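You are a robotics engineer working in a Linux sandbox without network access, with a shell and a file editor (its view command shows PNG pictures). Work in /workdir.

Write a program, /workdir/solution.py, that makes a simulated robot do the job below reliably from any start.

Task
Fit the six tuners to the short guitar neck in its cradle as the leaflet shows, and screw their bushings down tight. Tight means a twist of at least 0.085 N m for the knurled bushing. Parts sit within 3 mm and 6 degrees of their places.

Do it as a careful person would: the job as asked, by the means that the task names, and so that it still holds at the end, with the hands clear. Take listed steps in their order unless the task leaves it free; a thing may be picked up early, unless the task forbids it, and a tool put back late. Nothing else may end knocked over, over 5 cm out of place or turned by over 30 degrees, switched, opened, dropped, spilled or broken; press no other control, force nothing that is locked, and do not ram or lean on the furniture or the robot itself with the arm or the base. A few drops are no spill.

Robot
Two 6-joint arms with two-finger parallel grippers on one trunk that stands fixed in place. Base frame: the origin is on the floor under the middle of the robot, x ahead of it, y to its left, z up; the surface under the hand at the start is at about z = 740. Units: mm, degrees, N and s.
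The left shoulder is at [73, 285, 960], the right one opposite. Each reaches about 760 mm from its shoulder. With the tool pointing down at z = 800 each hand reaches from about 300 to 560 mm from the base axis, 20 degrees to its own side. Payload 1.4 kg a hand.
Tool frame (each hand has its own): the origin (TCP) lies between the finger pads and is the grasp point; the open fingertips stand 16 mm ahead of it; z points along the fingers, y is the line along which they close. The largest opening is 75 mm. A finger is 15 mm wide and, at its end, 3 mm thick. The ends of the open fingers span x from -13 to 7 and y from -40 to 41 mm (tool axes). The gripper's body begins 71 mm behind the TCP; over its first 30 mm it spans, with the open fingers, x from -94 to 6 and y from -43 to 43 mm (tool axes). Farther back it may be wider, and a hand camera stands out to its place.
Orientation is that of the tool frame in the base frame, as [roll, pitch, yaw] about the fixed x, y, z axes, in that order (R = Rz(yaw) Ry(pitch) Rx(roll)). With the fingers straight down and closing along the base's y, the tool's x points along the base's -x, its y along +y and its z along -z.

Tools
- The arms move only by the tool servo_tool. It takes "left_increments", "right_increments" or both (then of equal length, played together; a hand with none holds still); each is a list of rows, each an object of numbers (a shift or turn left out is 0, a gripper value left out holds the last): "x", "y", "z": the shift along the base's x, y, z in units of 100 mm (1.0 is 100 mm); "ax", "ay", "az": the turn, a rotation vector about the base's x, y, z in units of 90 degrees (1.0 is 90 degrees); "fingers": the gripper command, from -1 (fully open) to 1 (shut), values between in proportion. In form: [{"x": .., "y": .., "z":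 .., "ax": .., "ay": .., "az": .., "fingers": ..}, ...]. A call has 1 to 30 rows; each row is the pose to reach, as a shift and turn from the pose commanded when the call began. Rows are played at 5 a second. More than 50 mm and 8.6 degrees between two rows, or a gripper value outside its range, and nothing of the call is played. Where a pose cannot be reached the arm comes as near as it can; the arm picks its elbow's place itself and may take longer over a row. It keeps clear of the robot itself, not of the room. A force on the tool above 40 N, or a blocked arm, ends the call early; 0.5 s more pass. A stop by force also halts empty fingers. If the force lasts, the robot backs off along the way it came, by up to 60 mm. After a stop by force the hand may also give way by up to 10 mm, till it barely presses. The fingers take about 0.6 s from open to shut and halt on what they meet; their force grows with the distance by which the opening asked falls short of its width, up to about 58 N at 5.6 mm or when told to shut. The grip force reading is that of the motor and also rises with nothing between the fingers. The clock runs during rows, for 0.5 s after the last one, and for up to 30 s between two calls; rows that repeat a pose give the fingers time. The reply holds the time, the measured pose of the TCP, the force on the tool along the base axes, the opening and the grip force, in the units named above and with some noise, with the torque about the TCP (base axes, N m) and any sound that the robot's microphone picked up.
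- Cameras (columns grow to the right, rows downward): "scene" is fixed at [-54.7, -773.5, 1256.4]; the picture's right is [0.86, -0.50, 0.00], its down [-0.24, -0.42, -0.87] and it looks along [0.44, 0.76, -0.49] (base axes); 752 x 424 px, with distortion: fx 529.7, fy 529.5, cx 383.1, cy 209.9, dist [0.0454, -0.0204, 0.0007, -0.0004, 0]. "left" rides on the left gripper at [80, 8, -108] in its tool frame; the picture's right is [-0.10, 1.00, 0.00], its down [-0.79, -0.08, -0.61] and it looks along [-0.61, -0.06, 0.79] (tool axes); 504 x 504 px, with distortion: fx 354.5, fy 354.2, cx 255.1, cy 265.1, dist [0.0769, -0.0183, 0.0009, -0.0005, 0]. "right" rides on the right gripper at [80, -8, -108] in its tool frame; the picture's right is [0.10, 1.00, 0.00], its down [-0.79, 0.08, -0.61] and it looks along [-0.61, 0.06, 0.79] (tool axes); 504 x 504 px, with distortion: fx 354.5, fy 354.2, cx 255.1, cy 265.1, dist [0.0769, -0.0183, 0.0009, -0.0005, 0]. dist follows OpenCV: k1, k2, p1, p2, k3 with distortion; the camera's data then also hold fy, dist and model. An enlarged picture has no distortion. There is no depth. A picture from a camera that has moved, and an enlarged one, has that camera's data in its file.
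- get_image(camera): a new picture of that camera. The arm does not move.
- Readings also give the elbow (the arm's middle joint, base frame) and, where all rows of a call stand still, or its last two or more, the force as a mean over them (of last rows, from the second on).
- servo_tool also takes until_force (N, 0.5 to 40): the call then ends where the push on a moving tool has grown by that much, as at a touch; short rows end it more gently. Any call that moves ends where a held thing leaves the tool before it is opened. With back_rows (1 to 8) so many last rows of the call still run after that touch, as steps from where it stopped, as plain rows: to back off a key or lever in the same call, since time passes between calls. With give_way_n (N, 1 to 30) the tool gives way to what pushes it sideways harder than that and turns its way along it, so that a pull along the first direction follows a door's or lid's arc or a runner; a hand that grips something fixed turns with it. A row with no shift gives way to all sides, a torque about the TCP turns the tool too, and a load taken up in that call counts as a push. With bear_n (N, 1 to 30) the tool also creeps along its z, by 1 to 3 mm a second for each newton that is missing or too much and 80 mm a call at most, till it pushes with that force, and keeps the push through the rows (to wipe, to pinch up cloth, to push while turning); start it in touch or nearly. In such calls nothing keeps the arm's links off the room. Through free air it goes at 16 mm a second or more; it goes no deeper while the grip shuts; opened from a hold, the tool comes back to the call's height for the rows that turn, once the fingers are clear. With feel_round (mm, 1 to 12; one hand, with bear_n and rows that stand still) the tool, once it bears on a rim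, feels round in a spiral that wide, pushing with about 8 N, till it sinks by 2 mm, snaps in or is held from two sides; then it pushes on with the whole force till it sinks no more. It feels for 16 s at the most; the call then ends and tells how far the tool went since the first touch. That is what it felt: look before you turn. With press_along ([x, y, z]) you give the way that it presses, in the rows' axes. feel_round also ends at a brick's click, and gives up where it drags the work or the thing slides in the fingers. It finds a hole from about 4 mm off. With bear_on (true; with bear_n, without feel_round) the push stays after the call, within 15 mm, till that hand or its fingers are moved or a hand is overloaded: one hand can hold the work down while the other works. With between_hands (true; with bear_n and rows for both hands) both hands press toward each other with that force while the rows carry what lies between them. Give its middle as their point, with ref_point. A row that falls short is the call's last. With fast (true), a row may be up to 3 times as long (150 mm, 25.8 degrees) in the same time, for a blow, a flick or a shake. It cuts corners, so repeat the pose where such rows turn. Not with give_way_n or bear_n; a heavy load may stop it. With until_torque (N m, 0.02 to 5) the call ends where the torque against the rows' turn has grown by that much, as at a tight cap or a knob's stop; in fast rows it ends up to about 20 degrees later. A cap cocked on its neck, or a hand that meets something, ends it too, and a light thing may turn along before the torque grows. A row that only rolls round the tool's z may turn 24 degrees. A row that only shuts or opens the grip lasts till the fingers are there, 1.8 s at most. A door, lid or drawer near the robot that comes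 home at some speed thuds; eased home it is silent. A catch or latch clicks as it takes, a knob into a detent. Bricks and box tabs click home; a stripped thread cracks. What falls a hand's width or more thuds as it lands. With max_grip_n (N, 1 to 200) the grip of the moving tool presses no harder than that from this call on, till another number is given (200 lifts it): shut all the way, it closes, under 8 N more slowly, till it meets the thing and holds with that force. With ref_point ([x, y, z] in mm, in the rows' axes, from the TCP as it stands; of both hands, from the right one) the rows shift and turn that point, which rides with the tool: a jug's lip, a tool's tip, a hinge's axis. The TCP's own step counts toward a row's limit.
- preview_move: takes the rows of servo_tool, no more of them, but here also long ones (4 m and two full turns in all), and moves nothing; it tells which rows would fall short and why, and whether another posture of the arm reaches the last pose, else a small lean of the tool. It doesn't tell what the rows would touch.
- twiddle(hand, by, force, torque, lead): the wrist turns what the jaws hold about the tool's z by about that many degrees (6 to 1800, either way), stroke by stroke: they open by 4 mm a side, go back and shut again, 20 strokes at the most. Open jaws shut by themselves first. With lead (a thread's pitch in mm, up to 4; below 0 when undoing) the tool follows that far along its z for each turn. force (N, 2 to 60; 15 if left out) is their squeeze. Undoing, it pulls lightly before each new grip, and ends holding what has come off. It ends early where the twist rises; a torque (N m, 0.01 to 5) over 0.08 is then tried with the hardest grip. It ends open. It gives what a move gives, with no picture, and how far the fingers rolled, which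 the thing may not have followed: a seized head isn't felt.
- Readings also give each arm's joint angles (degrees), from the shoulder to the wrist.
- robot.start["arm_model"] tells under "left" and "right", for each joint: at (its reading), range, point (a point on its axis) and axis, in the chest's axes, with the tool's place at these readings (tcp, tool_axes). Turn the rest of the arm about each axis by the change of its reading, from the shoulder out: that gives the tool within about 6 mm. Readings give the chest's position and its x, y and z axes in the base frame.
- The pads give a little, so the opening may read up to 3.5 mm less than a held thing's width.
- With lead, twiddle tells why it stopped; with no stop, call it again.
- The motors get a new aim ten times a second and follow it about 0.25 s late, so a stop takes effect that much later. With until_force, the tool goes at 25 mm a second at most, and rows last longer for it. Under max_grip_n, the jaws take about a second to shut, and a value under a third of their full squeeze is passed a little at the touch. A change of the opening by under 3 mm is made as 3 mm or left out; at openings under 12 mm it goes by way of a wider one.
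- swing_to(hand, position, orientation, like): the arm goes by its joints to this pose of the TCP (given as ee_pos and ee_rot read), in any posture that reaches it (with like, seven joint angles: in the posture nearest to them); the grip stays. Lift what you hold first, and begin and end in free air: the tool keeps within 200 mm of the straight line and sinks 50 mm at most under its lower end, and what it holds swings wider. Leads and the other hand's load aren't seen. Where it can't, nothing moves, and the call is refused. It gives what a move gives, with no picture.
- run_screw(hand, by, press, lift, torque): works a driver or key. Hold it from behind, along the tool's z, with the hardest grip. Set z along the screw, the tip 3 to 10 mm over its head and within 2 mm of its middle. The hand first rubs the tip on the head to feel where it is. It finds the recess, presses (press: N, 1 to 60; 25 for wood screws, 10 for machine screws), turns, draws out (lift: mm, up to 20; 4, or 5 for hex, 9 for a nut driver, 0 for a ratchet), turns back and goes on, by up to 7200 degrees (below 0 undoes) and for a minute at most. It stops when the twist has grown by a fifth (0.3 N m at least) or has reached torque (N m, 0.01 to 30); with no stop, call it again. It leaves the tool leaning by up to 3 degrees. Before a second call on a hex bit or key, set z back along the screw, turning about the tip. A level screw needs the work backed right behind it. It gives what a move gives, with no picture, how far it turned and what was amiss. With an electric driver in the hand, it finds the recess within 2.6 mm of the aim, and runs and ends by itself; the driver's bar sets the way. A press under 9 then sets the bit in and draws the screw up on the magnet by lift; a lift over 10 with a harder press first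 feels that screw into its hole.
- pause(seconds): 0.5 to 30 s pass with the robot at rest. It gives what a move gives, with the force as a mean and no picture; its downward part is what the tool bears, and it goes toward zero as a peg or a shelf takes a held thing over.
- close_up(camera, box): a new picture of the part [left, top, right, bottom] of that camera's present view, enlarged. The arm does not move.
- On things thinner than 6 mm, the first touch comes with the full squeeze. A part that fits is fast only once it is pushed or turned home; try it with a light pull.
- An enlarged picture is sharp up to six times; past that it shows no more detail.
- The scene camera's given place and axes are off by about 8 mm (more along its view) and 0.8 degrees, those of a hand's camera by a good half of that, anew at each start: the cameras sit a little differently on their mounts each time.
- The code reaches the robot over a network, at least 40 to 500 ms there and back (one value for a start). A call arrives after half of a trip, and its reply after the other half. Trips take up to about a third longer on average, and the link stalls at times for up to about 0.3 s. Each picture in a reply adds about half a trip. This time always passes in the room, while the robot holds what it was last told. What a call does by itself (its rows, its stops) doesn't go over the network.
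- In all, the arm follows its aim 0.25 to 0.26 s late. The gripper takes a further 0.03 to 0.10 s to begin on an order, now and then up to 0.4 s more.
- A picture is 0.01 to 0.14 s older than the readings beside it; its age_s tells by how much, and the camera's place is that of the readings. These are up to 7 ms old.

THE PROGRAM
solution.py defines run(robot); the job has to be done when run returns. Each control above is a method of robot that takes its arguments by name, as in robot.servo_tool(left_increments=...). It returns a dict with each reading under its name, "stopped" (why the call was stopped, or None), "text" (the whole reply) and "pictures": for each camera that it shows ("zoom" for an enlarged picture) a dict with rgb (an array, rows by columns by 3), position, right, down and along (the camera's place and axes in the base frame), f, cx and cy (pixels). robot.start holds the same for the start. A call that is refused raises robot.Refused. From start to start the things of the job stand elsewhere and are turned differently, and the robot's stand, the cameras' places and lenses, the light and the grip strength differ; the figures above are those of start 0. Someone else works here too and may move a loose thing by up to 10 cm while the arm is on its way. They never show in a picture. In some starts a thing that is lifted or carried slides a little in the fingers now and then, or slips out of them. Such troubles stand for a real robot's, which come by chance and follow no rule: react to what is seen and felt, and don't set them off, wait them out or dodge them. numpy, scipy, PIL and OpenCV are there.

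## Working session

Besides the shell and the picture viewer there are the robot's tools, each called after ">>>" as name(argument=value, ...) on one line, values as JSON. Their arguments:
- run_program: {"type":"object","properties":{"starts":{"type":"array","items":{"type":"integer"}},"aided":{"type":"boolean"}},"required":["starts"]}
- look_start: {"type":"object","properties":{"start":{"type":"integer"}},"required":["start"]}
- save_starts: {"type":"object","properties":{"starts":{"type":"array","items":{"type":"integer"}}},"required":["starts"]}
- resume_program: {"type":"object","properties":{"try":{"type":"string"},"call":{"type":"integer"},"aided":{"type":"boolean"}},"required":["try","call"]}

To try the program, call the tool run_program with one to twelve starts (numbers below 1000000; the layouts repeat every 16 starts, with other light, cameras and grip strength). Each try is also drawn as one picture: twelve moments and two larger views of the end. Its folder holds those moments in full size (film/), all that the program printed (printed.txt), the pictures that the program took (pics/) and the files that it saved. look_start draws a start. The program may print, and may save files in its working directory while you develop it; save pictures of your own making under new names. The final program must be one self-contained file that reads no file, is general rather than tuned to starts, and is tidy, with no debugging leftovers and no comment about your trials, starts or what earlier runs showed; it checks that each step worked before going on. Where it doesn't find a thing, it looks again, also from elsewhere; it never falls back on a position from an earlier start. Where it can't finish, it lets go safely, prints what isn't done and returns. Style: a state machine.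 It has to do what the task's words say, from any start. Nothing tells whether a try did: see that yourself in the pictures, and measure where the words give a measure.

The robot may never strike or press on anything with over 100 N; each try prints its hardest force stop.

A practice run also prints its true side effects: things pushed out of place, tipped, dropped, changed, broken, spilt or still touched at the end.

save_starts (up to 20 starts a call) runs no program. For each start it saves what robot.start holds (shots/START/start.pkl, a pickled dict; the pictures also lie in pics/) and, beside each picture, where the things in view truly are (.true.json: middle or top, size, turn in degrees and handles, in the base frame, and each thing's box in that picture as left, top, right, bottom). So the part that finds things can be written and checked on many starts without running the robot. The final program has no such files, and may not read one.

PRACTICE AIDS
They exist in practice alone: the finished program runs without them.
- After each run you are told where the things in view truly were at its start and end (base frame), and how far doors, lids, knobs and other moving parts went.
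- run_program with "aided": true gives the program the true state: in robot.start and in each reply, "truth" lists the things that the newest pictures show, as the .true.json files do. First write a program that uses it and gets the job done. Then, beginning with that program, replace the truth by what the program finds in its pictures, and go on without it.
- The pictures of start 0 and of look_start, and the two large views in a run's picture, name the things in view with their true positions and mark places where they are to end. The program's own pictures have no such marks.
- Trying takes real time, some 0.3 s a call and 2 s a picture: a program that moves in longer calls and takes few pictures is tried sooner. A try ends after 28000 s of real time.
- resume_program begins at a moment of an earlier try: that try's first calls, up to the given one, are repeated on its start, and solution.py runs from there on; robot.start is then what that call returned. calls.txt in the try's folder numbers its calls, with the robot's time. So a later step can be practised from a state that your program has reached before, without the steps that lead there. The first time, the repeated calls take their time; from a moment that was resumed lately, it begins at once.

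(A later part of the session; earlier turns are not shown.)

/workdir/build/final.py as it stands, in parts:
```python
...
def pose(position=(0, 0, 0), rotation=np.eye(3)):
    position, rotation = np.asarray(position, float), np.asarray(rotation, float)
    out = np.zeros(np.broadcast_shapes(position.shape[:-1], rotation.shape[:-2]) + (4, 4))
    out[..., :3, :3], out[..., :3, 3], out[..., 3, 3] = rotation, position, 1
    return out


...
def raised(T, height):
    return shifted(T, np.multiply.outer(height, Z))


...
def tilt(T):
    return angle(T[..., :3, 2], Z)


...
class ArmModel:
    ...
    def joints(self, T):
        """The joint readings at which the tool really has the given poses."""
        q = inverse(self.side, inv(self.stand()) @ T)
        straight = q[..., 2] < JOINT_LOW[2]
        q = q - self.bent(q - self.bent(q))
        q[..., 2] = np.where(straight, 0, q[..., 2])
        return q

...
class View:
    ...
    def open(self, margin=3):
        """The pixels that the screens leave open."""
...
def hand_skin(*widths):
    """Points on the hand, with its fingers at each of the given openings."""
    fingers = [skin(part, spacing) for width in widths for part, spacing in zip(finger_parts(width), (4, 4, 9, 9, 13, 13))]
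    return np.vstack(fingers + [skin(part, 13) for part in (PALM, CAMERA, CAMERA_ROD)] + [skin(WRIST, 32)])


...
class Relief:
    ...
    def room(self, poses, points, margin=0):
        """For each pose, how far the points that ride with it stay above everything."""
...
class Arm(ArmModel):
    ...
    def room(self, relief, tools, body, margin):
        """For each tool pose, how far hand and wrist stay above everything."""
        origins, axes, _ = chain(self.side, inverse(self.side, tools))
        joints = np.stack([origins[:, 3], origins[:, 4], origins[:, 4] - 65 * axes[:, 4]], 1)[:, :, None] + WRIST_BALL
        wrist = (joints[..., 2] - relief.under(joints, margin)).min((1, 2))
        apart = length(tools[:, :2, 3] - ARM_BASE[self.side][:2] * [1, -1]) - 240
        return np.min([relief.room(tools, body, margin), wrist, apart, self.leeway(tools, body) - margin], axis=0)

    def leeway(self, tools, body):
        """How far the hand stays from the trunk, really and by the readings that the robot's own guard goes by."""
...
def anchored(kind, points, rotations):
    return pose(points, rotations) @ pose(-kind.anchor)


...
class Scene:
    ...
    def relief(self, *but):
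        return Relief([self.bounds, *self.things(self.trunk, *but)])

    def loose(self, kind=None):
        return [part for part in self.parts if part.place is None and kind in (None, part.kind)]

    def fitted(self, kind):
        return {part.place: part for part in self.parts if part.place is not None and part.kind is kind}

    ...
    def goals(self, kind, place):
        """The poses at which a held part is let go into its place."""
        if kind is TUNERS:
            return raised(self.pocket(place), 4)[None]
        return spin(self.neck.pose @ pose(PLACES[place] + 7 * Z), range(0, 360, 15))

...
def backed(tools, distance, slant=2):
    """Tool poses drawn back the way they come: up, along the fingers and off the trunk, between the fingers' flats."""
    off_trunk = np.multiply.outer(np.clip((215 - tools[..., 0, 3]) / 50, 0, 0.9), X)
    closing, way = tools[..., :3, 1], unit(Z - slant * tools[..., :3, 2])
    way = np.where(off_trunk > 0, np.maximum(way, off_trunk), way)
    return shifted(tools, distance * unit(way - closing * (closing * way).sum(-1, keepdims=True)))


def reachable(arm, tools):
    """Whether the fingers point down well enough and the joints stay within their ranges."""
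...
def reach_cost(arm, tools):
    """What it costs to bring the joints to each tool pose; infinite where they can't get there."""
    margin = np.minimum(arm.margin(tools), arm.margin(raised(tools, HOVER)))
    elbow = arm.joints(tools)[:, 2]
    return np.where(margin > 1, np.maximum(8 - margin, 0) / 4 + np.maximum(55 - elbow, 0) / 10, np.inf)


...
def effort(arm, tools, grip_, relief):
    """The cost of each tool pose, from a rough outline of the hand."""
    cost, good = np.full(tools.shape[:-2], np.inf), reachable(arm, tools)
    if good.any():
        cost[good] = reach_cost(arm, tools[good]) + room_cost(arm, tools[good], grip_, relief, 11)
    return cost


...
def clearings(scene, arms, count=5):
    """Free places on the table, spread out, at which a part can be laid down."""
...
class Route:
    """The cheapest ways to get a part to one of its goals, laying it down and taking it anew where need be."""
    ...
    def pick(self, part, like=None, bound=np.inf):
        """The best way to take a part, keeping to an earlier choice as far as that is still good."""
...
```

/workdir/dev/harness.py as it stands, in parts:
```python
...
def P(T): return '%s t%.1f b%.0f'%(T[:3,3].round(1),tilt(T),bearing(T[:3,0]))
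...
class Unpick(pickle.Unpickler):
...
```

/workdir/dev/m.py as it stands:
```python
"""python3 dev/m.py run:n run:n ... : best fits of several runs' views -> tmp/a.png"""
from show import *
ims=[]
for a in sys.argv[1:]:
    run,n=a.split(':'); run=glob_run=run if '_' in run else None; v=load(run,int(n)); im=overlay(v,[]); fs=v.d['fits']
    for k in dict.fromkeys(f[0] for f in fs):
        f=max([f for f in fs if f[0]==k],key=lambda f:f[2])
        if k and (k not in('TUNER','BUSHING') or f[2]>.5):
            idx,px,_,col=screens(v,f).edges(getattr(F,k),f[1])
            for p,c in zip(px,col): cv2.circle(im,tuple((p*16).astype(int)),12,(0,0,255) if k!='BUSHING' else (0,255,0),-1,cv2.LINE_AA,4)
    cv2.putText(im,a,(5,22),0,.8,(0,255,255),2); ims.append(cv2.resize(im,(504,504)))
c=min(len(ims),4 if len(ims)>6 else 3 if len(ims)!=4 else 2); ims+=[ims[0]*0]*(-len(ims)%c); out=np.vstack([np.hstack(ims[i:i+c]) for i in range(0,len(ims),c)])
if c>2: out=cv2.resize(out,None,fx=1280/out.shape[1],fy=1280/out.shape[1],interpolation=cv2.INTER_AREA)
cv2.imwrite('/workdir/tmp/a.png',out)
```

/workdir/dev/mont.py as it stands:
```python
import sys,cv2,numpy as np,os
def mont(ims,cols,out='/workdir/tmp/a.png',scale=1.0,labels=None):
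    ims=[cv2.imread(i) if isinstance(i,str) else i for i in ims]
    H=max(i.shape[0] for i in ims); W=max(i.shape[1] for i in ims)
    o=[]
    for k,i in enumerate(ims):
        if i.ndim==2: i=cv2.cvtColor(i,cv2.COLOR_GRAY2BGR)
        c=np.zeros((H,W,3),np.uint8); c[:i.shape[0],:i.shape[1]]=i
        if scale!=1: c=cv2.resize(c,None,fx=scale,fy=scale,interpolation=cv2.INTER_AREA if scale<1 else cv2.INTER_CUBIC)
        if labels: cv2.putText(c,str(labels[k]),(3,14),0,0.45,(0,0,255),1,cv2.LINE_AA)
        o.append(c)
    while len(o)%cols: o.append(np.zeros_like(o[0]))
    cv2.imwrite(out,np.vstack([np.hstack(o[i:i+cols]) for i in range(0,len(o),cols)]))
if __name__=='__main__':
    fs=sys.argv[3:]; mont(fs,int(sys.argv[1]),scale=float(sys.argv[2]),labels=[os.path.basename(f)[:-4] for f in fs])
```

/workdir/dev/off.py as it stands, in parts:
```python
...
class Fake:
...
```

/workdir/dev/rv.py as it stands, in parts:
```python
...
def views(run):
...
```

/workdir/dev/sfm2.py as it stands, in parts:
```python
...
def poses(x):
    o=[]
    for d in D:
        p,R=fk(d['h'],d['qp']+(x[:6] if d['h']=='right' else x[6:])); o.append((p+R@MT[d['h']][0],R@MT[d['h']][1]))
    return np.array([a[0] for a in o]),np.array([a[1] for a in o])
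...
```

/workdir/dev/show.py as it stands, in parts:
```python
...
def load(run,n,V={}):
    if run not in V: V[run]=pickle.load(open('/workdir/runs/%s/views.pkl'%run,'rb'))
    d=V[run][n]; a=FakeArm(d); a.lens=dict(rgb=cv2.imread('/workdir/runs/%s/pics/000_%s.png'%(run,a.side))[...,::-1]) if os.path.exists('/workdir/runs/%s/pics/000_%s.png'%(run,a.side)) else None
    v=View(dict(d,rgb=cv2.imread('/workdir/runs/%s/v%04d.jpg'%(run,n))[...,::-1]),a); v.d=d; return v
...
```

```bash
cd /workdir; f() { grep -v "local\|examine\|^    turn" runs/047_start$1/log.txt | cut -c1-210; }; echo "### 4"; f 4 | grep -B12 -m1 "PRINT" ; grep "examine" runs/047_start4/log.txt | grep -v nothing | grep tuner | cut -c1-200; echo "### 5"; f 5 | grep -n "PRINT\|== \|take \|destin\|sight\|check_\|stock" | sed -n '28,200p'
```

```text
### 4
  destination 1 [293.8  37.2 768.6] t0.0 b-180 q [49. 49. 79. 58. -0. 49.]
== SEAT_TUNER [280 t=532 real=1351 pics=122]
  hold v122 T0.88 w16.9 offset [-2.5 -0.1 21.2] change [ 0.   0.   0.  -0.1  0.1 -0.2] at [291.5  37.4 807.7] t0.5 b-180 | tune[274, 37, 830] y90 t1
  hold v123 T0.89 w16.9 offset [-2.7 -0.1 21. ] change [-0.2 -0.  -0.2 -0.  -0.7  0.1] at [295.2  36.7 782.7] t0.8 b-180 | tune[278, 36, 804] y90 t1
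  hold v124 T0.89 w16.9 offset [-2.9 -0.1 20.9] change [-0.2  0.  -0.2 -0.1 -0.5  0.1] at [294.6  37.2 775.4] t0.7 b180 | tune[277, 37, 797] y90 t1
  sink 4.5 True lag [ 0.6  0.1 -0.5] F [-4.13 -4.15  0.52] before 1.4
  track TUNER True v125 C0.53 T0.91 [294.7  37.9 763.9] t0.1 b-180 moved [ 0.1  0.  -0.3  0.1  0.   0.2]
  check_tuner True [ 0.1  0.  -0.3  0.1  0.   0.2] | tune[278, 37, 785] y90 t0
== FETCH [292 t=544 real=1370 pics=126]
  stock v126 right parts 12 dropped []
  sight True v129 T0.74 [ 294.3 -261.3  746.3] t91.7 b-132 moved [0.1 0.  0.9] | tune[298, -286, 749] y47 t90
== FETCH [298 t=553 real=1429 pics=130]
PRINT Trouble in FETCH: there is no way to take a tuner
  examine [ 340. -279.  747.] v36 B0.62 T0.84 -> tuner [ 359.7 -305.   739.1] t0.4 b128 | tune[348, -293, 760] y38 t0
  examine [ 431. -155.  756.] v37 B0.52 T0.88 -> tuner [ 455.5 -136.7  749.4] t0.2 b-142 | tune[442, -146, 769] y128 t0
  examine [ 340. -228.  756.] v38 B0.61 T0.90 -> tuner [ 340.  -195.3  747.6] t1.3 b-90 | tune[337, -210, 769] y-180 t0
  examine [ 380. -228.  756.] v39 B0.49 T0.92 -> tuner [ 379.7 -195.3  747.3] t0.6 b-90 | tune[377, -210, 769] y-180 t0
  examine [ 203. -177.  747.] v40 B0.50 T0.75 -> tuner [ 202.  -208.8  740.6] t0.6 b87 | tune[199, -193, 760] y-3 t0
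  examine [ 281. -289.  747.] v60 B0.48 T0.74 -> tuner [ 294.9 -261.1  747.4] t88.6 b-132 | tune[298, -286, 749] y47 t90
### 5
45:  stock v76 right parts 12 dropped []
46:  sight True v78 T0.87 [ 478.4 -146.1  747.2] t0.7 b-90 moved [-0.3 -0.7  1.4] | tune[477, -160, 769] y-180 t0
47:  take cost 0.0 right w 17 [ 478.5 -147.8  768.4] t179.3 b-90 q [ 27.  50.  82.  43.   1. -64.]
50:== CARRY [158 t=351 real=882 pics=80]
52:  destination 4 [394.6   3.1 768.6] t0.0 b180 q [41. 52. 71. 51.  0. 41.]
53:== SEAT_TUNER [160 t=355 real=889 pics=81]
59:  check_tuner True [ 0.1 -0.  -0.2 -0.1 -0.  -0.2] | tune[378, 3, 785] y90 t0
60:== FETCH [172 t=369 real=907 pics=85]
62:  stock v85 right parts 12 dropped [array([ 430., -108.,  755.])]
63:  sight True v88 T0.88 [ 438.8 -145.4  747.7] t0.5 b-90 moved [0.2 1.1 1.6] | tune[437, -160, 769] y-180 t0
64:  take cost 0.4 right w 17 [ 438.7 -146.2  768.8] t174.6 b90 q [ 20.  37. 104.  35.   6. 110.]
67:== CARRY [185 t=393 real=963 pics=90]
69:PRINT Trouble in CARRY: the tuner can't be brought on as it lies in the fingers
70:== RECOVER [186 t=393 real=968 pics=91]
71:== CARRY [187 t=397 real=970 pics=91]
73:PRINT Trouble in CARRY: the tuner can't be brought on as it lies in the fingers
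74:== RECOVER [188 t=397 real=974 pics=92]
75:== CARRY [189 t=399 real=975 pics=92]
77:  destination 1 [442.6  45.1 768.6] t0.0 b-0 q [45. 55. 63. 43. 13. 45.]
78:== SEAT_TUNER [191 t=404 real=982 pics=93]
80:PRINT Trouble in SEAT_TUNER: the tuner has slid in the fingers
81:== RECOVER [192 t=404 real=984 pics=94]
82:== INSPECT [201 t=423 real=1004 pics=94]
84:  check_tuner True [ 0.3  0.7 -0.8  0.3  0.1  0. ] | tune[378, 3, 785] y90 t0
86:  check_tuner True [-0.4  0.3 -0.7  0.2 -0.1 -0.1] | tune[378, 45, 785] y90 t0
87:== SEARCH [203 t=426 real=1016 pics=95]
88:  stock v95 right parts 12 dropped []
89:== FETCH [209 t=432 real=1098 pics=100]
90:  stock v100 left parts 12 dropped []
91:  sight True v101 T0.87 [303.3  90.4 739.3] t0.2 b-47 moved [ 0.  -0.2 -0.1] | tune[310, 80, 760] y-137 t0
92:  take cost 0.0 left w 17 [304.6  89.  760.5] t179.8 b133 q [-40.  38. 108.  37.   3.   7.]
95:== CARRY [220 t=473 real=1130 pics=103]
97:  destination 0 [442.3  89.2 768.6] t0.0 b0 q [-25.  57.  63.  62.   2. -26.]
98:== SEAT_TUNER [222 t=477 real=1138 pics=104]
104:  check_tuner True [-0.7 -0.4 -0.3  0.3  0.3  0.2] | tune[456, 87, 785] y-90 t0
105:== FETCH [234 t=491 real=1157 pics=108]
106:  stock v108 right parts 12 dropped []
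107:  sight True v109 T0.83 [ 383.2 -279.6  739.2] t0.2 b40 moved [-0.2  0.1  0.5] | tune[393, -269, 760] y-50 t0
108:  take cost 0.4 right w 17 [ 383.9 -279.   760.4] t174.9 b-140 q [  8.  29. 121.  20.  -2. -33.]
111:== CARRY [246 t=513 real=1182 pics=111]
113:  destination 1 [442.5   5.2 768.6] t0.0 b0 q [39. 58. 59. 53.  4. 38.]
114:== SEAT_TUNER [248 t=517 real=1188 pics=112]
120:  check_tuner True [-0.3  0.2 -0.3  0.1  0.  -0.4] | tune[456, 3, 785] y-90 t0
121:== FETCH [260 t=530 real=1207 pics=116]
122:  stock v116 right parts 12 dropped []
123:  sight True v117 T0.86 [ 361.8 -173.   748.5] t0.2 b9 moved [-0.6  0.   1. ] | tune[376, -171, 769] y-81 t0
124:  take cost 1.0 right w 17 [ 360.7 -173.1  769.3] t165.1 b-171 q [ 26.  22. 129.   9.   5.  15.]
127:== CARRY [271 t=548 real=1234 pics=119]
129:  destination 0 [442.4  47.2 768.6] t0.0 b0 q [45. 57. 61. 45. 11. 43.]
130:== SEAT_TUNER [273 t=553 real=1243 pics=120]
136:  check_tuner True [-0.9  0.1 -0.2  0.   0.1 -0.1] | tune[456, 45, 785] y-90 t0
137:== FETCH [285 t=567 real=1265 pics=124]
138:  stock v124 right parts 12 dropped []
139:  sight True v126 T0.74 [588.9 -96.  745.3] t23.5 b-55 moved [-0.9 -0.1  0.7] | tune[602, -109, 762] y-141 t23
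140:  take cost 8.5 right w 5 [595.6 -96.3 780.1] t153.4 b-174 q [23. 58. 63. 26.  6. 15.]
143:== CARRY [297 t=602 real=1353 pics=128]
145:  destination None [304.9  90.9 740. ] t0.0 b60 q [ 47.  42. 103.  10. -49. -66.]
147:  sight True v130 T0.79 [303.9  90.3 737.7] t0.9 b59 moved [-1.   0.1 -1.7] | tune[308, 103, 760] y-30 t0
148:== FETCH [307 t=617 real=1370 pics=131]
149:  stock v131 left parts 12 dropped []
150:  sight True v132 T0.78 [303.4  89.5 739. ] t0.7 b60 moved [0.1 0.5 0.9] | tune[308, 103, 760] y-30 t0
151:  take cost 0.0 left w 17 [304.2  91.3 760.2] t179.3 b60 q [-46.  32. 118.  32.   3.  73.]
154:== CARRY [319 t=640 real=1397 pics=134]
156:  destination 0 [394.3  89.1 768.6] t0.0 b-180 q [-28.  46.  83.  53.   2. -29.]
157:== SEAT_TUNER [321 t=645 real=1405 pics=135]
163:  check_tuner True [-0.4 -0.1 -0.2 -0.   0.3 -0.3] | tune[378, 87, 785] y90 t0
164:== INSPECT [333 t=659 real=1426 pics=139]
166:  check_tuner True [-0.2  0.6 -0.2  0.   0.1 -0.4] | tune[456, 45, 785] y-90 t0
168:  check_tuner True [ 0.8  0.9 -0.1  0.2  0.1  0.5] | tune[378, 3, 785] y90 t0
170:  check_tuner True [ 0.4 -0.3 -0.2 -0.2  0.2 -0.3] | tune[378, 87, 785] y90 t0
172:  check_tuner True [ 0.2  0.7 -0.6  0.2  0.3 -0.9] | tune[456, 3, 785] y-90 t0
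174:  check_tuner True [-0.   0.3 -0.1  0.1  0.2  0.2] | tune[378, 45, 785] y90 t0
176:  check_tuner True [-0.4 -0.8 -0.3 -1.5 -0.5  0.5] | tune[456, 87, 785] y-90 t0
177:== LAY_NECK [336 t=664 real=1446 pics=140]
179:  take cost 0.8 left w 47 [569.5 270.8 758.9] t170.0 b-84 q [  6.  70.  48.  64.  12. -91.]
192:== INSPECT [370 t=723 real=1521 pics=153]
196:  check_tuner True [ 0.7  0.6 -0.4  0.1  0.1  0.8] | tune[456, 45, 785] y-90 t0
198:  check_tuner False [ 1.8  0.6 -0.1  0.  -0.2 -0.1] | tune[378, 3, 785] y90 t0
200:  check_tuner True [ 1.2  0.1 -0.1  0.3 -0.2 -0. ] | tune[378, 87, 785] y90 t0
202:  check_tuner False [ 1.4  1.1 -0.3 -0.3  0.9  0.1] | tune[456, 3, 785] y-90 t0
204:  check_tuner True [ 0.9  0.5 -0.2  0.3 -0.2 -0.1] | tune[378, 45, 785] y89 t0
206:  check_tuner True [ 0.3  0.5 -0.2  0.3  0.2 -0. ] | tune[456, 86, 785] y-90 t0
207:== LIFT_NECK_OFF [373 t=728 real=1533 pics=154]
209:  take cost 0.9 left w 47 [417.5 273.8 795.4] t170.0 b-90 q [  8.  34. 106.  43.  12. -82.]
212:== INSPECT [389 t=762 real=1566 pics=156]
214:  check_tuner True [-0.4  0.7 -0.2  0.4  0.3 -1. ] | tune[456, 45, 785] y-91 t0
216:  check_tuner True [-0.   0.1  0.2 -0.2  0.3  0.3] | tune[378, 87, 785] y91 t0
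218:  check_tuner True [-0.   0.3 -0.2 -0.2  0.4  0.5] | tune[378, 45, 785] y91 t0
220:  check_tuner True [-0.6  0.2 -0.1 -0.3  0.3 -0.9] | tune[456, 87, 785] y-91 t0
221:== FETCH [392 t=767 real=1580 pics=157]
222:PRINT Trouble in FETCH: there is no way to take a tuner
223:== RECOVER [392 t=767 real=1607 pics=157]
224:== INSPECT [393 t=781 real=1614 pics=157]
226:  check_tuner True [-0.4  0.4 -0.1 -0.2  0.4 -0.7] | tune[456, 45, 785] y-91 t0
228:  check_tuner True [-0.   0.2  0.1 -0.3  0.5  0.4] | tune[378, 87, 785] y91 t0
230:  check_tuner True [-0.   0.3 -0.2 -0.4  0.3  0.3] | tune[378, 45, 785] y91 t0
232:  check_tuner True [-0.5  0.2 -0.1 -0.2  0.2 -0.9] | tune[456, 87, 785] y-91 t0
233:== FETCH [395 t=783 real=1624 pics=158]
234:PRINT Trouble in FETCH: there is no way to take a tuner
235:== RECOVER [395 t=783 real=1653 pics=158]
236:== INSPECT [396 t=797 real=1660 pics=158]
238:  check_tuner True [-0.4  0.4 -0.1 -0.3  0.4 -0.6] | tune[456, 45, 785] y-91 t0
240:  check_tuner True [-0.   0.2  0.1 -0.3  0.3  0.3] | tune[378, 87, 785] y91 t0
242:  check_tuner True [-0.   0.3 -0.1 -0.3 -0.   0.3] | tune[378, 45, 785] y91 t0
244:  check_tuner True [-0.5  0.2 -0.1 -0.3  0.2 -0.9] | tune[456, 87, 785] y-91 t0
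245:== FETCH [398 t=799 real=1665 pics=159]
246:PRINT Trouble in FETCH: there is no way to take a tuner
247:== RECOVER [398 t=799 real=1685 pics=159]
```

```bash
cd /workdir; f() { grep -v "local\|examine\|^    turn" runs/047_start$1/log.txt | cut -c1-230; }; f 5 | sed -n 60,92p; cd dev; python3 m.py 047_start5:89 047_start5:90 047_start5:91 047_start5:92 047_start5:93 047_start5:94
```

```text
== FETCH [172 t=369 real=907 pics=85]
  track BUSHING False v85 T0.86 B0.79 [ 430.2 -107.9  749.1] t0.9 b-0 moved [0. 0. 0. 0. 0. 0.]
  stock v85 right parts 12 dropped [array([ 430., -108.,  755.])]
  sight True v88 T0.88 [ 438.8 -145.4  747.7] t0.5 b-90 moved [0.2 1.1 1.6] | tune[437, -160, 769] y-180 t0
  take cost 0.4 right w 17 [ 438.7 -146.2  768.8] t174.6 b90 q [ 20.  37. 104.  35.   6. 110.]
  track TUNER True v89 T0.89 [ 438.4 -145.6  747.4] t0.2 b-90 moved [-0.4 -0.2 -0.3  0.2  0.2 -0.1]
  took w16.7 [185 t=393 real=963 pics=90]
== CARRY [185 t=393 real=963 pics=90]
  hold v90 T0.52 w16.7 offset [-0.1  0.1 23.8] change [ -2.2  -0.4   2.7  -0.5 -11.5  -0. ] at [ 438.9 -148.2  811. ] t11.8 b-90 | tune[437, -160, 834] y-180 t0
PRINT Trouble in CARRY: the tuner can't be brought on as it lies in the fingers
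== RECOVER [186 t=393 real=968 pics=91]
== CARRY [187 t=397 real=970 pics=91]
  hold v91 T0.54 w16.7 offset [-0.2  0.2 23.9] change [-0.1  0.1  0.1 -0.3 -0.2 -0.1] at [ 440.  -147.7  846.7] t12.1 b-90 | tune[438, -160, 870] y-180 t0
PRINT Trouble in CARRY: the tuner can't be brought on as it lies in the fingers
== RECOVER [188 t=397 real=974 pics=92]
== CARRY [189 t=399 real=975 pics=92]
  hold v92 T0.54 w16.7 offset [ 7.4  0.1 23.6] change [ 7.6 -0.1 -0.4  0.5 23.7 -2.2] at [ 440.3 -140.   846.2] t11.7 b-88 | tune[439, -159, 870] y180 t0
  destination 1 [442.6  45.1 768.6] t0.0 b-0 q [45. 55. 63. 43. 13. 45.]
== SEAT_TUNER [191 t=404 real=982 pics=93]
  hold v93 T0.74 w16.7 offset [ 1.9  0.1 21.6] change [ -5.5  -0.   -2.    0.4 -12.    2.7] at [447.3  46.7 806.3] t12.1 b-3 | tune[455, 47, 831] y-92 t12
PRINT Trouble in SEAT_TUNER: the tuner has slid in the fingers
== RECOVER [192 t=404 real=984 pics=94]
== INSPECT [201 t=423 real=1004 pics=94]
  track TUNER True v94 C0.51 T0.90 [394.8   5.8 765.2] t0.6 b-180 moved [ 0.3  0.7 -0.8  0.3  0.1  0. ]
  check_tuner True [ 0.3  0.7 -0.8  0.3  0.1  0. ] | tune[378, 3, 785] y90 t0
  track TUNER True v94 C0.54 T0.92 [394.   47.4 765.6] t0.6 b-180 moved [-0.4  0.3 -0.7  0.2 -0.1 -0.1]
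  check_tuner True [-0.4  0.3 -0.7  0.2 -0.1 -0.1] | tune[378, 45, 785] y90 t0
== SEARCH [203 t=426 real=1016 pics=95]
  stock v95 right parts 12 dropped []
== FETCH [209 t=432 real=1098 pics=100]
  stock v100 left parts 12 dropped []
  sight True v101 T0.87 [303.3  90.4 739.3] t0.2 b-47 moved [ 0.  -0.2 -0.1] | tune[310, 80, 760] y-137 t0
  take cost 0.0 left w 17 [304.6  89.  760.5] t179.8 b133 q [-40.  38. 108.  37.   3.   7.]
```

View /workdir/tmp/a.png

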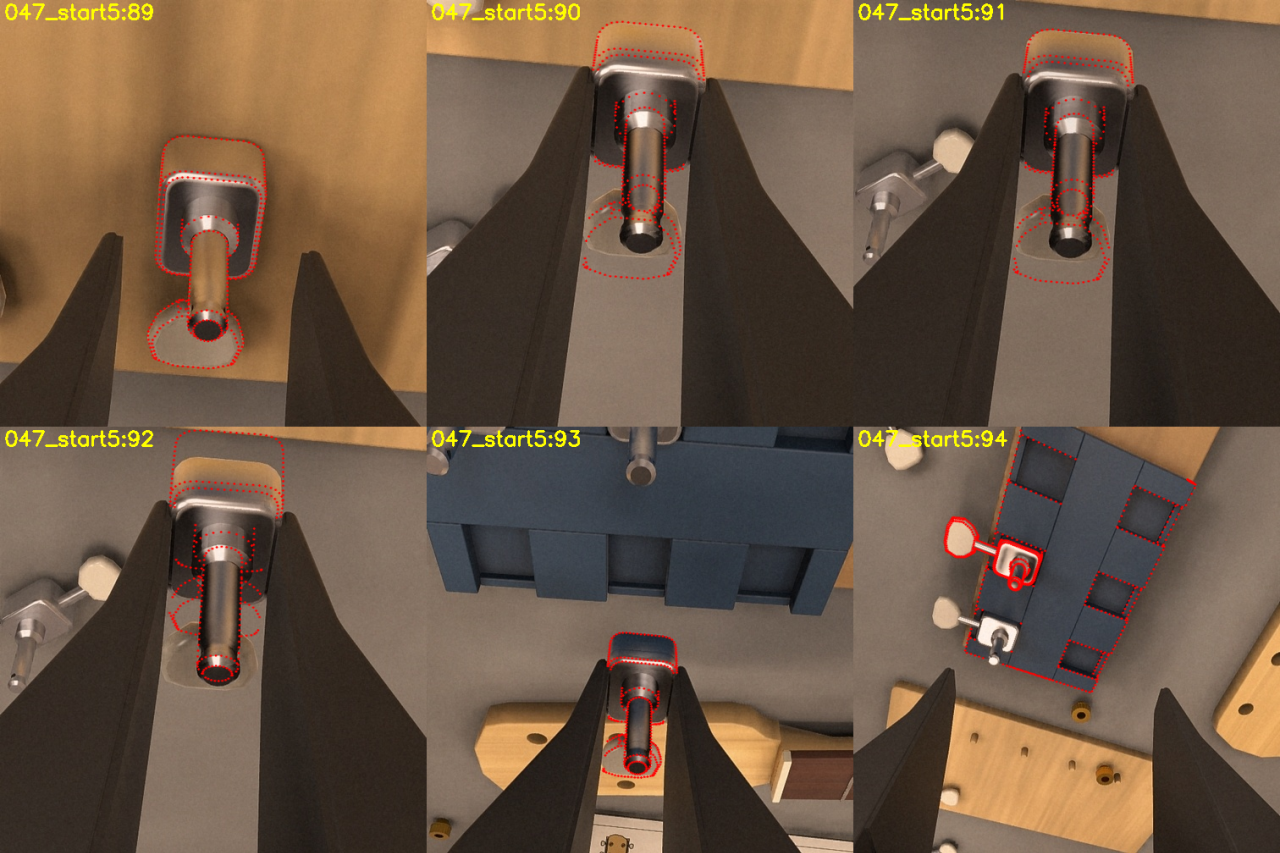

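```bash
cd /workdir/dev; cat dv.py show.py m.py; python3 - <<'E'
from dv import *
np.set_printoptions(linewidth=200,suppress=True,precision=2)
V=pickle.load(open('/workdir/runs/047_start5/views.pkl','rb'))
for n in (90,91,92,93):
    for f in V[n]['fits']:
        if f[0]=='TUNER': print(n,f[0],round(f[2],2),f[1][:3,3],tilt(f[1]).round(1))
E
```

```text
"""dev helpers around the built program"""
import sys,time,pickle,os,cv2,numpy as np
sys.path[:0]=['/workdir/build','/workdir/dev']
import final as F
from final import *
np.set_printoptions(precision=2,suppress=True,linewidth=200)
class Spy:
    """wraps the robot: counts calls, keeps the truth, prints stops"""
    def __init__(s,robot): s.r=robot; s.start=robot.start; s.Refused=robot.Refused; s.n=0; s.truth=robot.start.get('truth',[]); s.known={}; s.last=robot.start; s.t0=time.time(); s.npic=0
    def __getattr__(s,name):
        def f(**kw):
            r=getattr(s.r,name)(**kw); s.n+=1
            if 'clock' in r: s.last=r
            if r['pictures']: s.truth=r.get('truth',[]); s.npic+=1
            head=r['text'].split('clock')[0].strip()
            if 'clock' in r and (r['stopped'] or head): print('   [%d] %s stopped=%s | %s'%(s.n,name,r['stopped'],head[:250]))
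            for l in r['text'].split('\n'):
                if 'sound' in l or ('out of reach' in l and l not in head): print('   [%d]'%s.n,l[:250])
            return r
        return f
    def stamp(s): return '[%d t=%.0f real=%.0f pics=%d]'%(s.n,s.last['clock'],time.time()-s.t0,s.npic)
def overlay(view,items,scale=1):
    im=cv2.resize(np.ascontiguousarray(view.rgb[...,::-1]),None,fx=scale,fy=scale,interpolation=cv2.INTER_CUBIC)
    for shape,T in items:
        idx,px,n,col=view.edges(shape,T)
        for p,c in zip(px,col): cv2.circle(im,tuple(((p+.5)*scale*16-8).astype(int)),12,(0,0,255) if c.any() else (0,255,0),-1,cv2.LINE_AA,4)
    return im
def pack(v,**kw):
    return dict(png=cv2.imencode('.png',v.rgb)[1],f=v.f,cx=v.centre[0],cy=v.centre[1],side=v.arm.side,q=v.q,slack=v.slack,width=v.width,errors=v.arm.errors.copy(),mount=v.arm.given_mount,**kw)
class FakeArm(ArmModel):
    def __init__(s,d): s.side=d['side']; s.errors=d['errors']; s.given_mount=d['mount']; s.q=d['q']; s.slack=d['slack']; s.width=d['width']
def unpack(d,errors=None,run=None):
    a=FakeArm(d)
    if run: a.lens=dict(rgb=cv2.imread(run+'/pics/000_%s.png'%a.side)[...,::-1])
    if errors is not None: a.errors=errors
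    v=View(dict(d,rgb=cv2.imdecode(d['png'],1)),a); v.d=d; return v
from mont import mont
"""python3 dev/show.py run n[,n..] [KINDS] : views with best fits -> tmp/a.png"""
from dv import *
def load(run,n,V={}):
    if run not in V: V[run]=pickle.load(open('/workdir/runs/%s/views.pkl'%run,'rb'))
    d=V[run][n]; a=FakeArm(d); a.lens=dict(rgb=cv2.imread('/workdir/runs/%s/pics/000_%s.png'%(run,a.side))[...,::-1]) if os.path.exists('/workdir/runs/%s/pics/000_%s.png'%(run,a.side)) else None
    v=View(dict(d,rgb=cv2.imread('/workdir/runs/%s/v%04d.jpg'%(run,n))[...,::-1]),a); v.d=d; return v
def screens(v,f): return v.past([Thing(getattr(F,n),T) for n,T in f[3] if n and hasattr(F,n)])
if __name__=='__main__':
    ims=[]; mode=sys.argv[3] if len(sys.argv)>3 else 'both'
    for n in map(int,sys.argv[2].split(',')):
        v=load(sys.argv[1],n); raw=overlay(v,[]); im=raw.copy()
        if mode!='raw':
            fs=v.d['fits']; print(n,[(f[0],round(f[2],2),f[1][:3,3].round(1),round(tilt(f[1]))) for f in fs][-6:])
            for k in dict.fromkeys(f[0] for f in fs):
                f=max([f for f in fs if f[0]==k],key=lambda f:f[2])
                if k:
                    idx,px,_,col=screens(v,f).edges(getattr(F,k),f[1])
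                    for p,c in zip(px,col): cv2.circle(im,tuple((p*16).astype(int)),14,(0,0,255) if c.any() else (0,255,0),-1,cv2.LINE_AA,4)
        cv2.putText(im,str(n),(5,18),0,.6,(0,255,255),2)
        ims+=[raw,im] if mode=='both' else [im]
    ims=[cv2.resize(i,(504,504)) for i in ims]; c=min(len(ims),4 if len(ims)>6 else 3 if len(ims)!=4 else 2)
    ims+=[ims[0]*0]*(-len(ims)%c); out=np.vstack([np.hstack(ims[i:i+c]) for i in range(0,len(ims),c)])
    if c>2: out=cv2.resize(out,None,fx=1280/out.shape[1],fy=1280/out.shape[1],interpolation=cv2.INTER_AREA)
    cv2.imwrite('/workdir/tmp/a.png',out)
"""python3 dev/m.py run:n run:n ... : best fits of several runs' views -> tmp/a.png"""
from show import *
ims=[]
for a in sys.argv[1:]:
    run,n=a.split(':'); run=glob_run=run if '_' in run else None; v=load(run,int(n)); im=overlay(v,[]); fs=v.d['fits']
    for k in dict.fromkeys(f[0] for f in fs):
        f=max([f for f in fs if f[0]==k],key=lambda f:f[2])
        if k and (k not in('TUNER','BUSHING') or f[2]>.5):
            idx,px,_,col=screens(v,f).edges(getattr(F,k),f[1])
            for p,c in zip(px,col): cv2.circle(im,tuple((p*16).astype(int)),12,(0,0,255) if k!='BUSHING' else (0,255,0),-1,cv2.LINE_AA,4)
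    cv2.putText(im,a,(5,22),0,.8,(0,255,255),2); ims.append(cv2.resize(im,(504,504)))
c=min(len(ims),4 if len(ims)>6 else 3 if len(ims)!=4 else 2); ims+=[ims[0]*0]*(-len(ims)%c); out=np.vstack([np.hstack(ims[i:i+c]) for i in range(0,len(ims),c)])
if c>2: out=cv2.resize(out,None,fx=1280/out.shape[1],fy=1280/out.shape[1],interpolation=cv2.INTER_AREA)
cv2.imwrite('/workdir/tmp/a.png',out)
90 TUNER 0.52 [ 438.91 -145.95  813.05] 0.2
90 TUNER 0.52 [ 438.87 -148.25  810.95] 11.8
90 TUNER 0.52 [ 439.15 -151.79  814.86] 18.7
90 TUNER 0.49 [ 438.7  -139.87  811.94] 10.8
91 TUNER 0.54 [ 439.95 -147.69  846.66] 12.1
91 TUNER 0.51 [ 439.8  -140.18  846.38] 11.6
91 TUNER 0.49 [ 439.92 -146.87  846.77] 3.8
91 TUNER 0.48 [ 440.16 -141.71  846.31] 0.9
92 TUNER 0.52 [ 440.53 -147.57  846.54] 12.4
92 TUNER 0.53 [ 440.5  -147.88  846.73] 18.8
92 TUNER 0.47 [ 440.34 -141.74  845.94] 0.4
92 TUNER 0.54 [ 440.32 -140.05  846.16] 11.7
93 TUNER 0.48 [442.64  46.74 802.78] 0.2
93 TUNER 0.74 [447.29  46.68 806.27] 12.1
93 TUNER 0.68 [451.55  46.7  802.46] 15.7
93 TUNER 0.5 [456.12  46.68 804.69] 42.5
```

```bash
cd /workdir; for s in 6 10 11 13; do echo "### $s"; grep -v "local\|examine\|^    turn" runs/047_start$s/log.txt | cut -c1-200 > tmp/l$s.txt; done; n=$(grep -n -m1 "PRINT" tmp/l6.txt | cut -d: -f1); sed -n "$((n-8)),\$p" tmp/l6.txt | grep -v "^  hold\|sink\|check_\|track\|took\|stock" | head -90
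```

```text
### 6
### 10
### 11
### 13
== FETCH [630 t=1361 real=2853 pics=286]
  sight True v287 B0.92 [624.4  32.8 738.5] t1.2 b2 moved [-0.4 -0.1  1. ] | bush[623, 30, 746] y-147 t0
  take cost 8.9 left w 13 [619.2  31.8 758.5] t154.4 b36 q [-35.  76.  42.  42. -19. 115.]
== CARRY [641 t=1384 real=2875 pics=289]
PRINT Trouble in CARRY: the bushing can't be brought on as it lies in the fingers
== RECOVER [642 t=1384 real=2876 pics=290]
== CARRY [643 t=1386 real=2879 pics=290]
PRINT Trouble in CARRY: the bushing can't be brought on as it lies in the fingers
== RECOVER [644 t=1386 real=2880 pics=291]
== CARRY [645 t=1388 real=2882 pics=291]
PRINT Trouble in CARRY: the bushing can't be brought on as it lies in the fingers
== RECOVER [646 t=1388 real=2883 pics=292]
== INSPECT [655 t=1406 real=2899 pics=292]
== SEARCH [657 t=1410 real=2903 pics=293]
== FETCH [660 t=1414 real=2908 pics=295]
  sight True v296 B0.90 [558.5 410.4 737.9] t1.2 b1 moved [ 0.  -0.2  0.6] | bush[558, 411, 746] y-72 t0
  take cost 0.0 left w 13 [558.6 410.8 757. ] t178.8 b91 q [ 8. 65. 56. 59. -0. 97.]
== CARRY [670 t=1430 real=2924 pics=298]
  destination 3 [443.4 138.9 797.2] t0.0 b45 q [-26.  45.  78.  54.  -1.  20.]
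== SET_BUSHING [672 t=1434 real=2930 pics=299]
== FETCH [684 t=1448 real=2952 pics=303]
== SEARCH [689 t=1455 real=2983 pics=307]
== SEARCH [692 t=1473 real=2991 pics=308]
== FETCH [697 t=1484 real=3008 pics=311]
  sight True v312 B0.87 [608.3 -22.2 741.4] t3.9 b1 moved [ 0.2  0.2 -0.5] | bush[607, -25, 746] y-175 t180
  take cost 8.8 left w 13 [604.9 -16.8 761. ] t151.5 b-96 q [ -23.   75.   44.   37.   17. -113.]
PRINT Trouble in FETCH: the jaws closed on 7 mm instead of 13
== RECOVER [706 t=1508 real=3027 pics=314]
== INSPECT [708 t=1513 real=3033 pics=314]
== FETCH [710 t=1516 real=3038 pics=315]
  sight True v316 B0.85 [609.5 -24.9 740.6] t4.1 b1 moved [-0.1  0.3  0.1] | bush[610, -26, 746] y-167 t180
  take cost 12.4 left w 13 [605.8 -22.5 761.5] t152.1 b-96 q [ -23.   76.   41.   38.   16. -114.]
PRINT Trouble in FETCH: the jaws closed on 7 mm instead of 13
== RECOVER [718 t=1530 real=3052 pics=318]
== INSPECT [720 t=1534 real=3056 pics=318]
== FETCH [722 t=1537 real=3061 pics=319]
  sight True v321 B0.94 [611.9 -25.9 751.3] t179.8 b-0 moved [ 1.4 -0.2 15.8] | bush[612, -29, 746] y-165 t180
== FETCH [726 t=1546 real=3082 pics=322]
PRINT Trouble in FETCH: there is no way to take a bushing
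== RECOVER [726 t=1546 real=3086 pics=322]
END [726 t=1546 real=3086 pics=322]
```

```bash
cd /workdir/dev; ls ../runs/047_start4/states | tail -30 | tr '\n' ' '; cat > y2.py <<'E'
from off import *
np.set_printoptions(linewidth=200,suppress=True,precision=1)
def why(run,call,kind):
    j,n=Unpick.__call__ if 0 else (None,None)
    harness.SPY=Fake(); f=glob.glob('/workdir/runs/%s/states/FETCH_%s.pkl'%(run,call))[0]
    j,n=Unpick(open(f,'rb')).load(); harness.SPY.job=j; s=j.scene
    places=[p for p in range(6) if p not in s.fitted(kind)]; goals=np.vstack([s.goals(kind,p) for p in places])
    t=time.time(); R=Route(kind,goals,s,j.arms,True); print(run,'route %.1fs'%(time.time()-t),'clearings',clearings(s,j.arms)[:,:2].tolist())
    print(' stage values',R.values.reshape(-1,len(kind.laydowns),12).min(2))
    for part in s.loose(kind):
        print(' part',P(part.pose),'z axis',part.pose[:3,2].round(2),'pick',R.pick(part).cost)
        turns,sur=kind.likenesses; rel=s.relief(part)
        sunk=np.clip(-rel.room(part.pose[None],part.shape.corners)[0],0,3); poses=anchored(kind,part.anchor+sunk*Z,part.pose[:3,:3]@turns)
        for (arm,g),on in zip(R.options,R.onward):
            tools=poses[:,None]@g.tools; e=effort(arm,tools,g,rel).min(0); ok=reachable(arm,tools).any(0)
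            lean=np.degrees(np.arctan2(-g.tools[:,2,0],-g.tools[:,2,2])).round()
            print('  ',arm.side,g.width,'reachable',np.unique(lean[ok]).astype(int).tolist(),'\n      free',np.unique(lean[e<99]).astype(int).tolist(),'\n      onward',np.unique(lean[on<99]).astype(int).tolist(),'both',((e+on)<99).sum())
    return j,R
if __name__=='__main__':
    why(sys.argv[1],sys.argv[2],getattr(F,sys.argv[3]))
E
python3 y2.py 047_start4 298 TUNERS
```

```text
FETCH_305.pkl FETCH_308.pkl FETCH_311.pkl FETCH_314.pkl INSPECT_300.pkl INSPECT_303.pkl INSPECT_306.pkl INSPECT_309.pkl INSPECT_312.pkl RECOVER_298.pkl RECOVER_302.pkl RECOVER_305.pkl RECOVER_308.pkl RECOVER_311.pkl RECOVER_314.pkl SEARCH_101.pkl SEARCH_104.pkl SEARCH_107.pkl SEARCH_74.pkl SEARCH_85.pkl SEARCH_91.pkl SEARCH_93.pkl SEARCH_97.pkl SEARCH_99.pkl SEAT_TUNER_127.pkl SEAT_TUNER_153.pkl SEAT_TUNER_178.pkl SEAT_TUNER_226.pkl SEAT_TUNER_280.pkl SURVEY_63.pkl 047_start4 route 3.8s clearings [[518.552742074568, -334.35661862141956], [408.55298875309006, -334.5895761583549], [628.5313174381425, -324.1236835098044], [417.0069754008353, 395.42996475117405], [407.3458451526069, 235.40914559839396]]
 stage values [[ 7.  11.  15. ]
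 [ 7.  11.  15. ]
 [ 9.9 13.9 17.9]
 [ 7.  11.  15. ]
 [ 7.  11.  15. ]]
 part [ 294.3 -261.3  746.3] t91.7 b-132 z axis [ 0.7 -0.7 -0. ] pick inf
   left 17 reachable [] 
      free [] 
      onward [-85, -80, -75, -70, -65, -60, -55, -50, -45, -40, -35, -30, -25, -20, -15, -10, -5, 0, 5, 10, 15, 20, 25, 30, 35, 40, 45, 50, 55, 60, 65, 70, 75, 80, 85, 90, 95, 100] both 0
   left 5 reachable [] 
      free [] 
      onward [-45, -40, -35, -30, -25, -20, -15, -10, -5, 0, 5, 10, 15, 20, 25, 30, 35, 40, 45, 50, 55, 60] both 0
   right 17 reachable [] 
      free [] 
      onward [-85, -80, -75, -70, -65, -60, -55, -50, -45, -40, -35, -30, -25, -20, -15, -10, -5, 0, 5, 10, 15, 20, 25, 30, 35, 40, 45, 50, 55, 60, 65, 70, 75, 80, 85, 90, 95, 100] both 0
   right 5 reachable [35, 40, 45, 50, 55, 60] 
      free [] 
      onward [-45, -40, -35, -30, -25, -20, -15, -10, -5, 0, 5, 10, 15, 20, 25, 30, 35, 40, 45, 50, 55, 60] both 0
```

```bash
cd /workdir/dev; cat > y3.py <<'E'
from y2 import *
harness.SPY=Fake(); f=glob.glob('/workdir/runs/047_start4/states/FETCH_298.pkl')[0]
j,n=Unpick(open(f,'rb')).load(); s=j.scene; part=s.loose(TUNERS)[0]; kind=TUNERS; arm=j.right; g=kind.grips[1]
rel=s.relief(part); sunk=np.clip(-rel.room(part.pose[None],part.shape.corners)[0],0,3); print(sunk)
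tools=raised(part.pose,sunk)@g.tools; ok=reachable(arm,tools); lean=np.degrees(np.arctan2(-g.tools[:,2,0],-g.tools[:,2,2])).round()
body=hand_skin(g.width+1,g.opening)
for T,l in zip(tools[ok],lean[ok]):
    print(l,'z',T[:3,2].round(2),'q',arm.joints(T).round(),'reach',reach_cost(arm,T[None]),'room',arm.room(rel,T[None],body,2),rel.room(T[None],body,2),arm.leeway(T[None],body),[arm.room(rel,backed(T[None],h),body,2) for h in (20,55)])
E
python3 y3.py; for s in 10 11 13; do grep -v "^  hold\|sink\|check_\|track\|took\|stock" ../tmp/l$s.txt | tail -22 | head -16; done
```

```text
2.8967585002747
50.0 z [-0.8  0.1 -0.6] q [-6. 76. 63. 98. -5. 46.] reach [inf] room [-25.8] [-25.8] [56.] [array([-10.8]), array([15.3])]
55.0 z [-0.7  0.1 -0.7] q [-4. 72. 67. 94. -2. 47.] reach [inf] room [-17.4] [-17.4] [56.] [array([-1.9]), array([25.1])]
60.0 z [-0.7  0.  -0.7] q [-3. 68. 72. 90.  0. 48.] reach [inf] room [-8.9] [-8.9] [56.] [array([7.]), array([34.8])]
35.0 z [-0.6  0.6 -0.6] q [-14.  79.  64.  97. -23.  18.] reach [inf] room [-36.5] [-36.5] [56.] [array([-20.8]), array([6.5])]
40.0 z [-0.6  0.5 -0.6] q [-13.  74.  70.  90. -22.  20.] reach [inf] room [-27.3] [-27.3] [56.] [array([-10.9]), array([17.8])]
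45.0 z [-0.6  0.5 -0.7] q [-13.  69.  76.  84. -21.  23.] reach [inf] room [-17.8] [-17.8] [56.] [array([-0.8]), array([29.1])]
50.0 z [-0.5  0.4 -0.8] q [-12.  64.  82.  78. -19.  25.] reach [1.2] room [-8.1] [-8.1] [56.] [array([9.5]), array([40.4])]
55.0 z [-0.5  0.4 -0.8] q [-11.  59.  88.  72. -18.  27.] reach [0.] room [1.] [1.] [56.] [array([19.2]), array([51.])]
60.0 z [-0.4  0.3 -0.8] q [-10.  54.  93.  66. -16.  29.] reach [0.] room [1.3] [1.3] [56.] [array([19.9]), array([52.5])]
35.0 z [-0.4  0.8 -0.5] q [-18.  77.  70.  92. -37.  -9.] reach [inf] room [-54.9] [-49.8] [56.] [array([-42.1]), array([-48.8])]
40.0 z [-0.4  0.8 -0.5] q [-18.  72.  77.  84. -37.  -6.] reach [inf] room [-41.8] [-41.8] [56.] [array([-27.9]), array([-30.2])]
45.0 z [-0.3  0.7 -0.6] q [-19.  67.  85.  76. -38.  -2.] reach [0.7] room [-33.6] [-33.6] [56.] [array([-19.]), array([-11.8])]
50.0 z [-0.2  0.7 -0.7] q [-19.  61.  91.  69. -37.   1.] reach [0.] room [-25.2] [-25.2] [56.] [array([-10.]), array([6.4])]
55.0 z [-0.2  0.7 -0.7] q [-19.  56.  98.  61. -37.   5.] reach [0.] room [-16.7] [-16.7] [56.] [array([-1.]), array([19.2])]
60.0 z [-0.1  0.7 -0.7] q [-20.  51. 105.  53. -37.   8.] reach [0.] room [-8.1] [-8.1] [56.] [array([8.]), array([29.9])]
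  take cost 17.3 right w 13 [339.8 -56.  753.9] t130.4 b-46 q [  27.   48.   97.   52.  -48. -115.]
== CARRY [554 t=1255 real=2498 pics=242]
PRINT Trouble in CARRY: the bushing can't be brought on as it lies in the fingers
== RECOVER [555 t=1255 real=2501 pics=243]
== CARRY [556 t=1259 real=2508 pics=243]
PRINT Trouble in CARRY: the bushing can't be brought on as it lies in the fingers
== RECOVER [557 t=1259 real=2511 pics=244]
== CARRY [558 t=1261 real=2515 pics=244]
PRINT Trouble in CARRY: the bushing can't be brought on as it lies in the fingers
== RECOVER [559 t=1261 real=2518 pics=245]
== INSPECT [568 t=1282 real=2550 pics=245]
== SEARCH [570 t=1285 real=2557 pics=246]
== FETCH [574 t=1290 real=2574 pics=249]
  sight True v250 B0.93 [480.6  55.5 745.2] t88.7 b16 moved [-0.3  0.  -0.3] | bush[482, 49, 747] y-164 t90
  take cost 10.4 right w 13 [485.3  38.9 754.6] t136.3 b-74 q [ 30.  65.  60.  39. -43. -70.]
== CARRY [584 t=1320 real=2619 pics=252]
== RECOVER [526 t=874 real=2146 pics=219]
== INSPECT [528 t=884 real=2156 pics=219]
== FETCH [530 t=886 real=2161 pics=220]
PRINT Trouble in FETCH: there is no way to take a bushing
== RECOVER [530 t=886 real=2168 pics=220]
== INSPECT [531 t=896 real=2177 pics=220]
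== FETCH [533 t=897 real=2182 pics=221]
PRINT Trouble in FETCH: there is no way to take a bushing
== RECOVER [533 t=897 real=2189 pics=221]
== INSPECT [534 t=907 real=2197 pics=221]
== FETCH [536 t=909 real=2201 pics=222]
PRINT Trouble in FETCH: there is no way to take a bushing
== RECOVER [536 t=909 real=2208 pics=222]
== INSPECT [537 t=919 real=2216 pics=222]
== FETCH [539 t=921 real=2221 pics=223]
PRINT Trouble in FETCH: there is no way to take a bushing
== INSPECT [488 t=854 real=1945 pics=203]
== SEARCH [490 t=857 real=1952 pics=204]
== FETCH [493 t=862 real=1963 pics=206]
  sight True v207 B0.92 [ 491.1 -383.6  739.1] t1.4 b-0 moved [ 0.5 -0.1  0.8] | bush[490, -382, 746] y-1 t0
  take cost 0.0 right w 13 [ 490.7 -383.4  758.3] t178.6 b120 q [-14.  58.  68.  55.  -0.  42.]
== CARRY [503 t=878 real=1983 pics=209]
  destination 0 [442.2 -98.  796.9] t0.0 b-0 q [22. 46. 77. 60.  0. 78.]
== SET_BUSHING [505 t=881 real=1990 pics=210]
== FETCH [517 t=893 real=2015 pics=214]
  sight True v215 B0.89 [ 757.8 -302.8  737. ] t0.5 b0 moved [-2.4  0.1  1. ] | bush[759, -302, 746] y-97 t0
  take cost 17.4 right w 13 [ 749.2 -302.8  755.3] t125.4 b-180 q [-0. 88. 24. 16. -1. -4.]
PRINT Trouble in FETCH: the jaws closed on 0 mm instead of 13
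== RECOVER [525 t=916 real=2049 pics=217]
== INSPECT [527 t=920 real=2053 pics=217]
== FETCH [530 t=930 real=2067 pics=218]
PRINT Trouble in FETCH: there is no way to take a bushing
```

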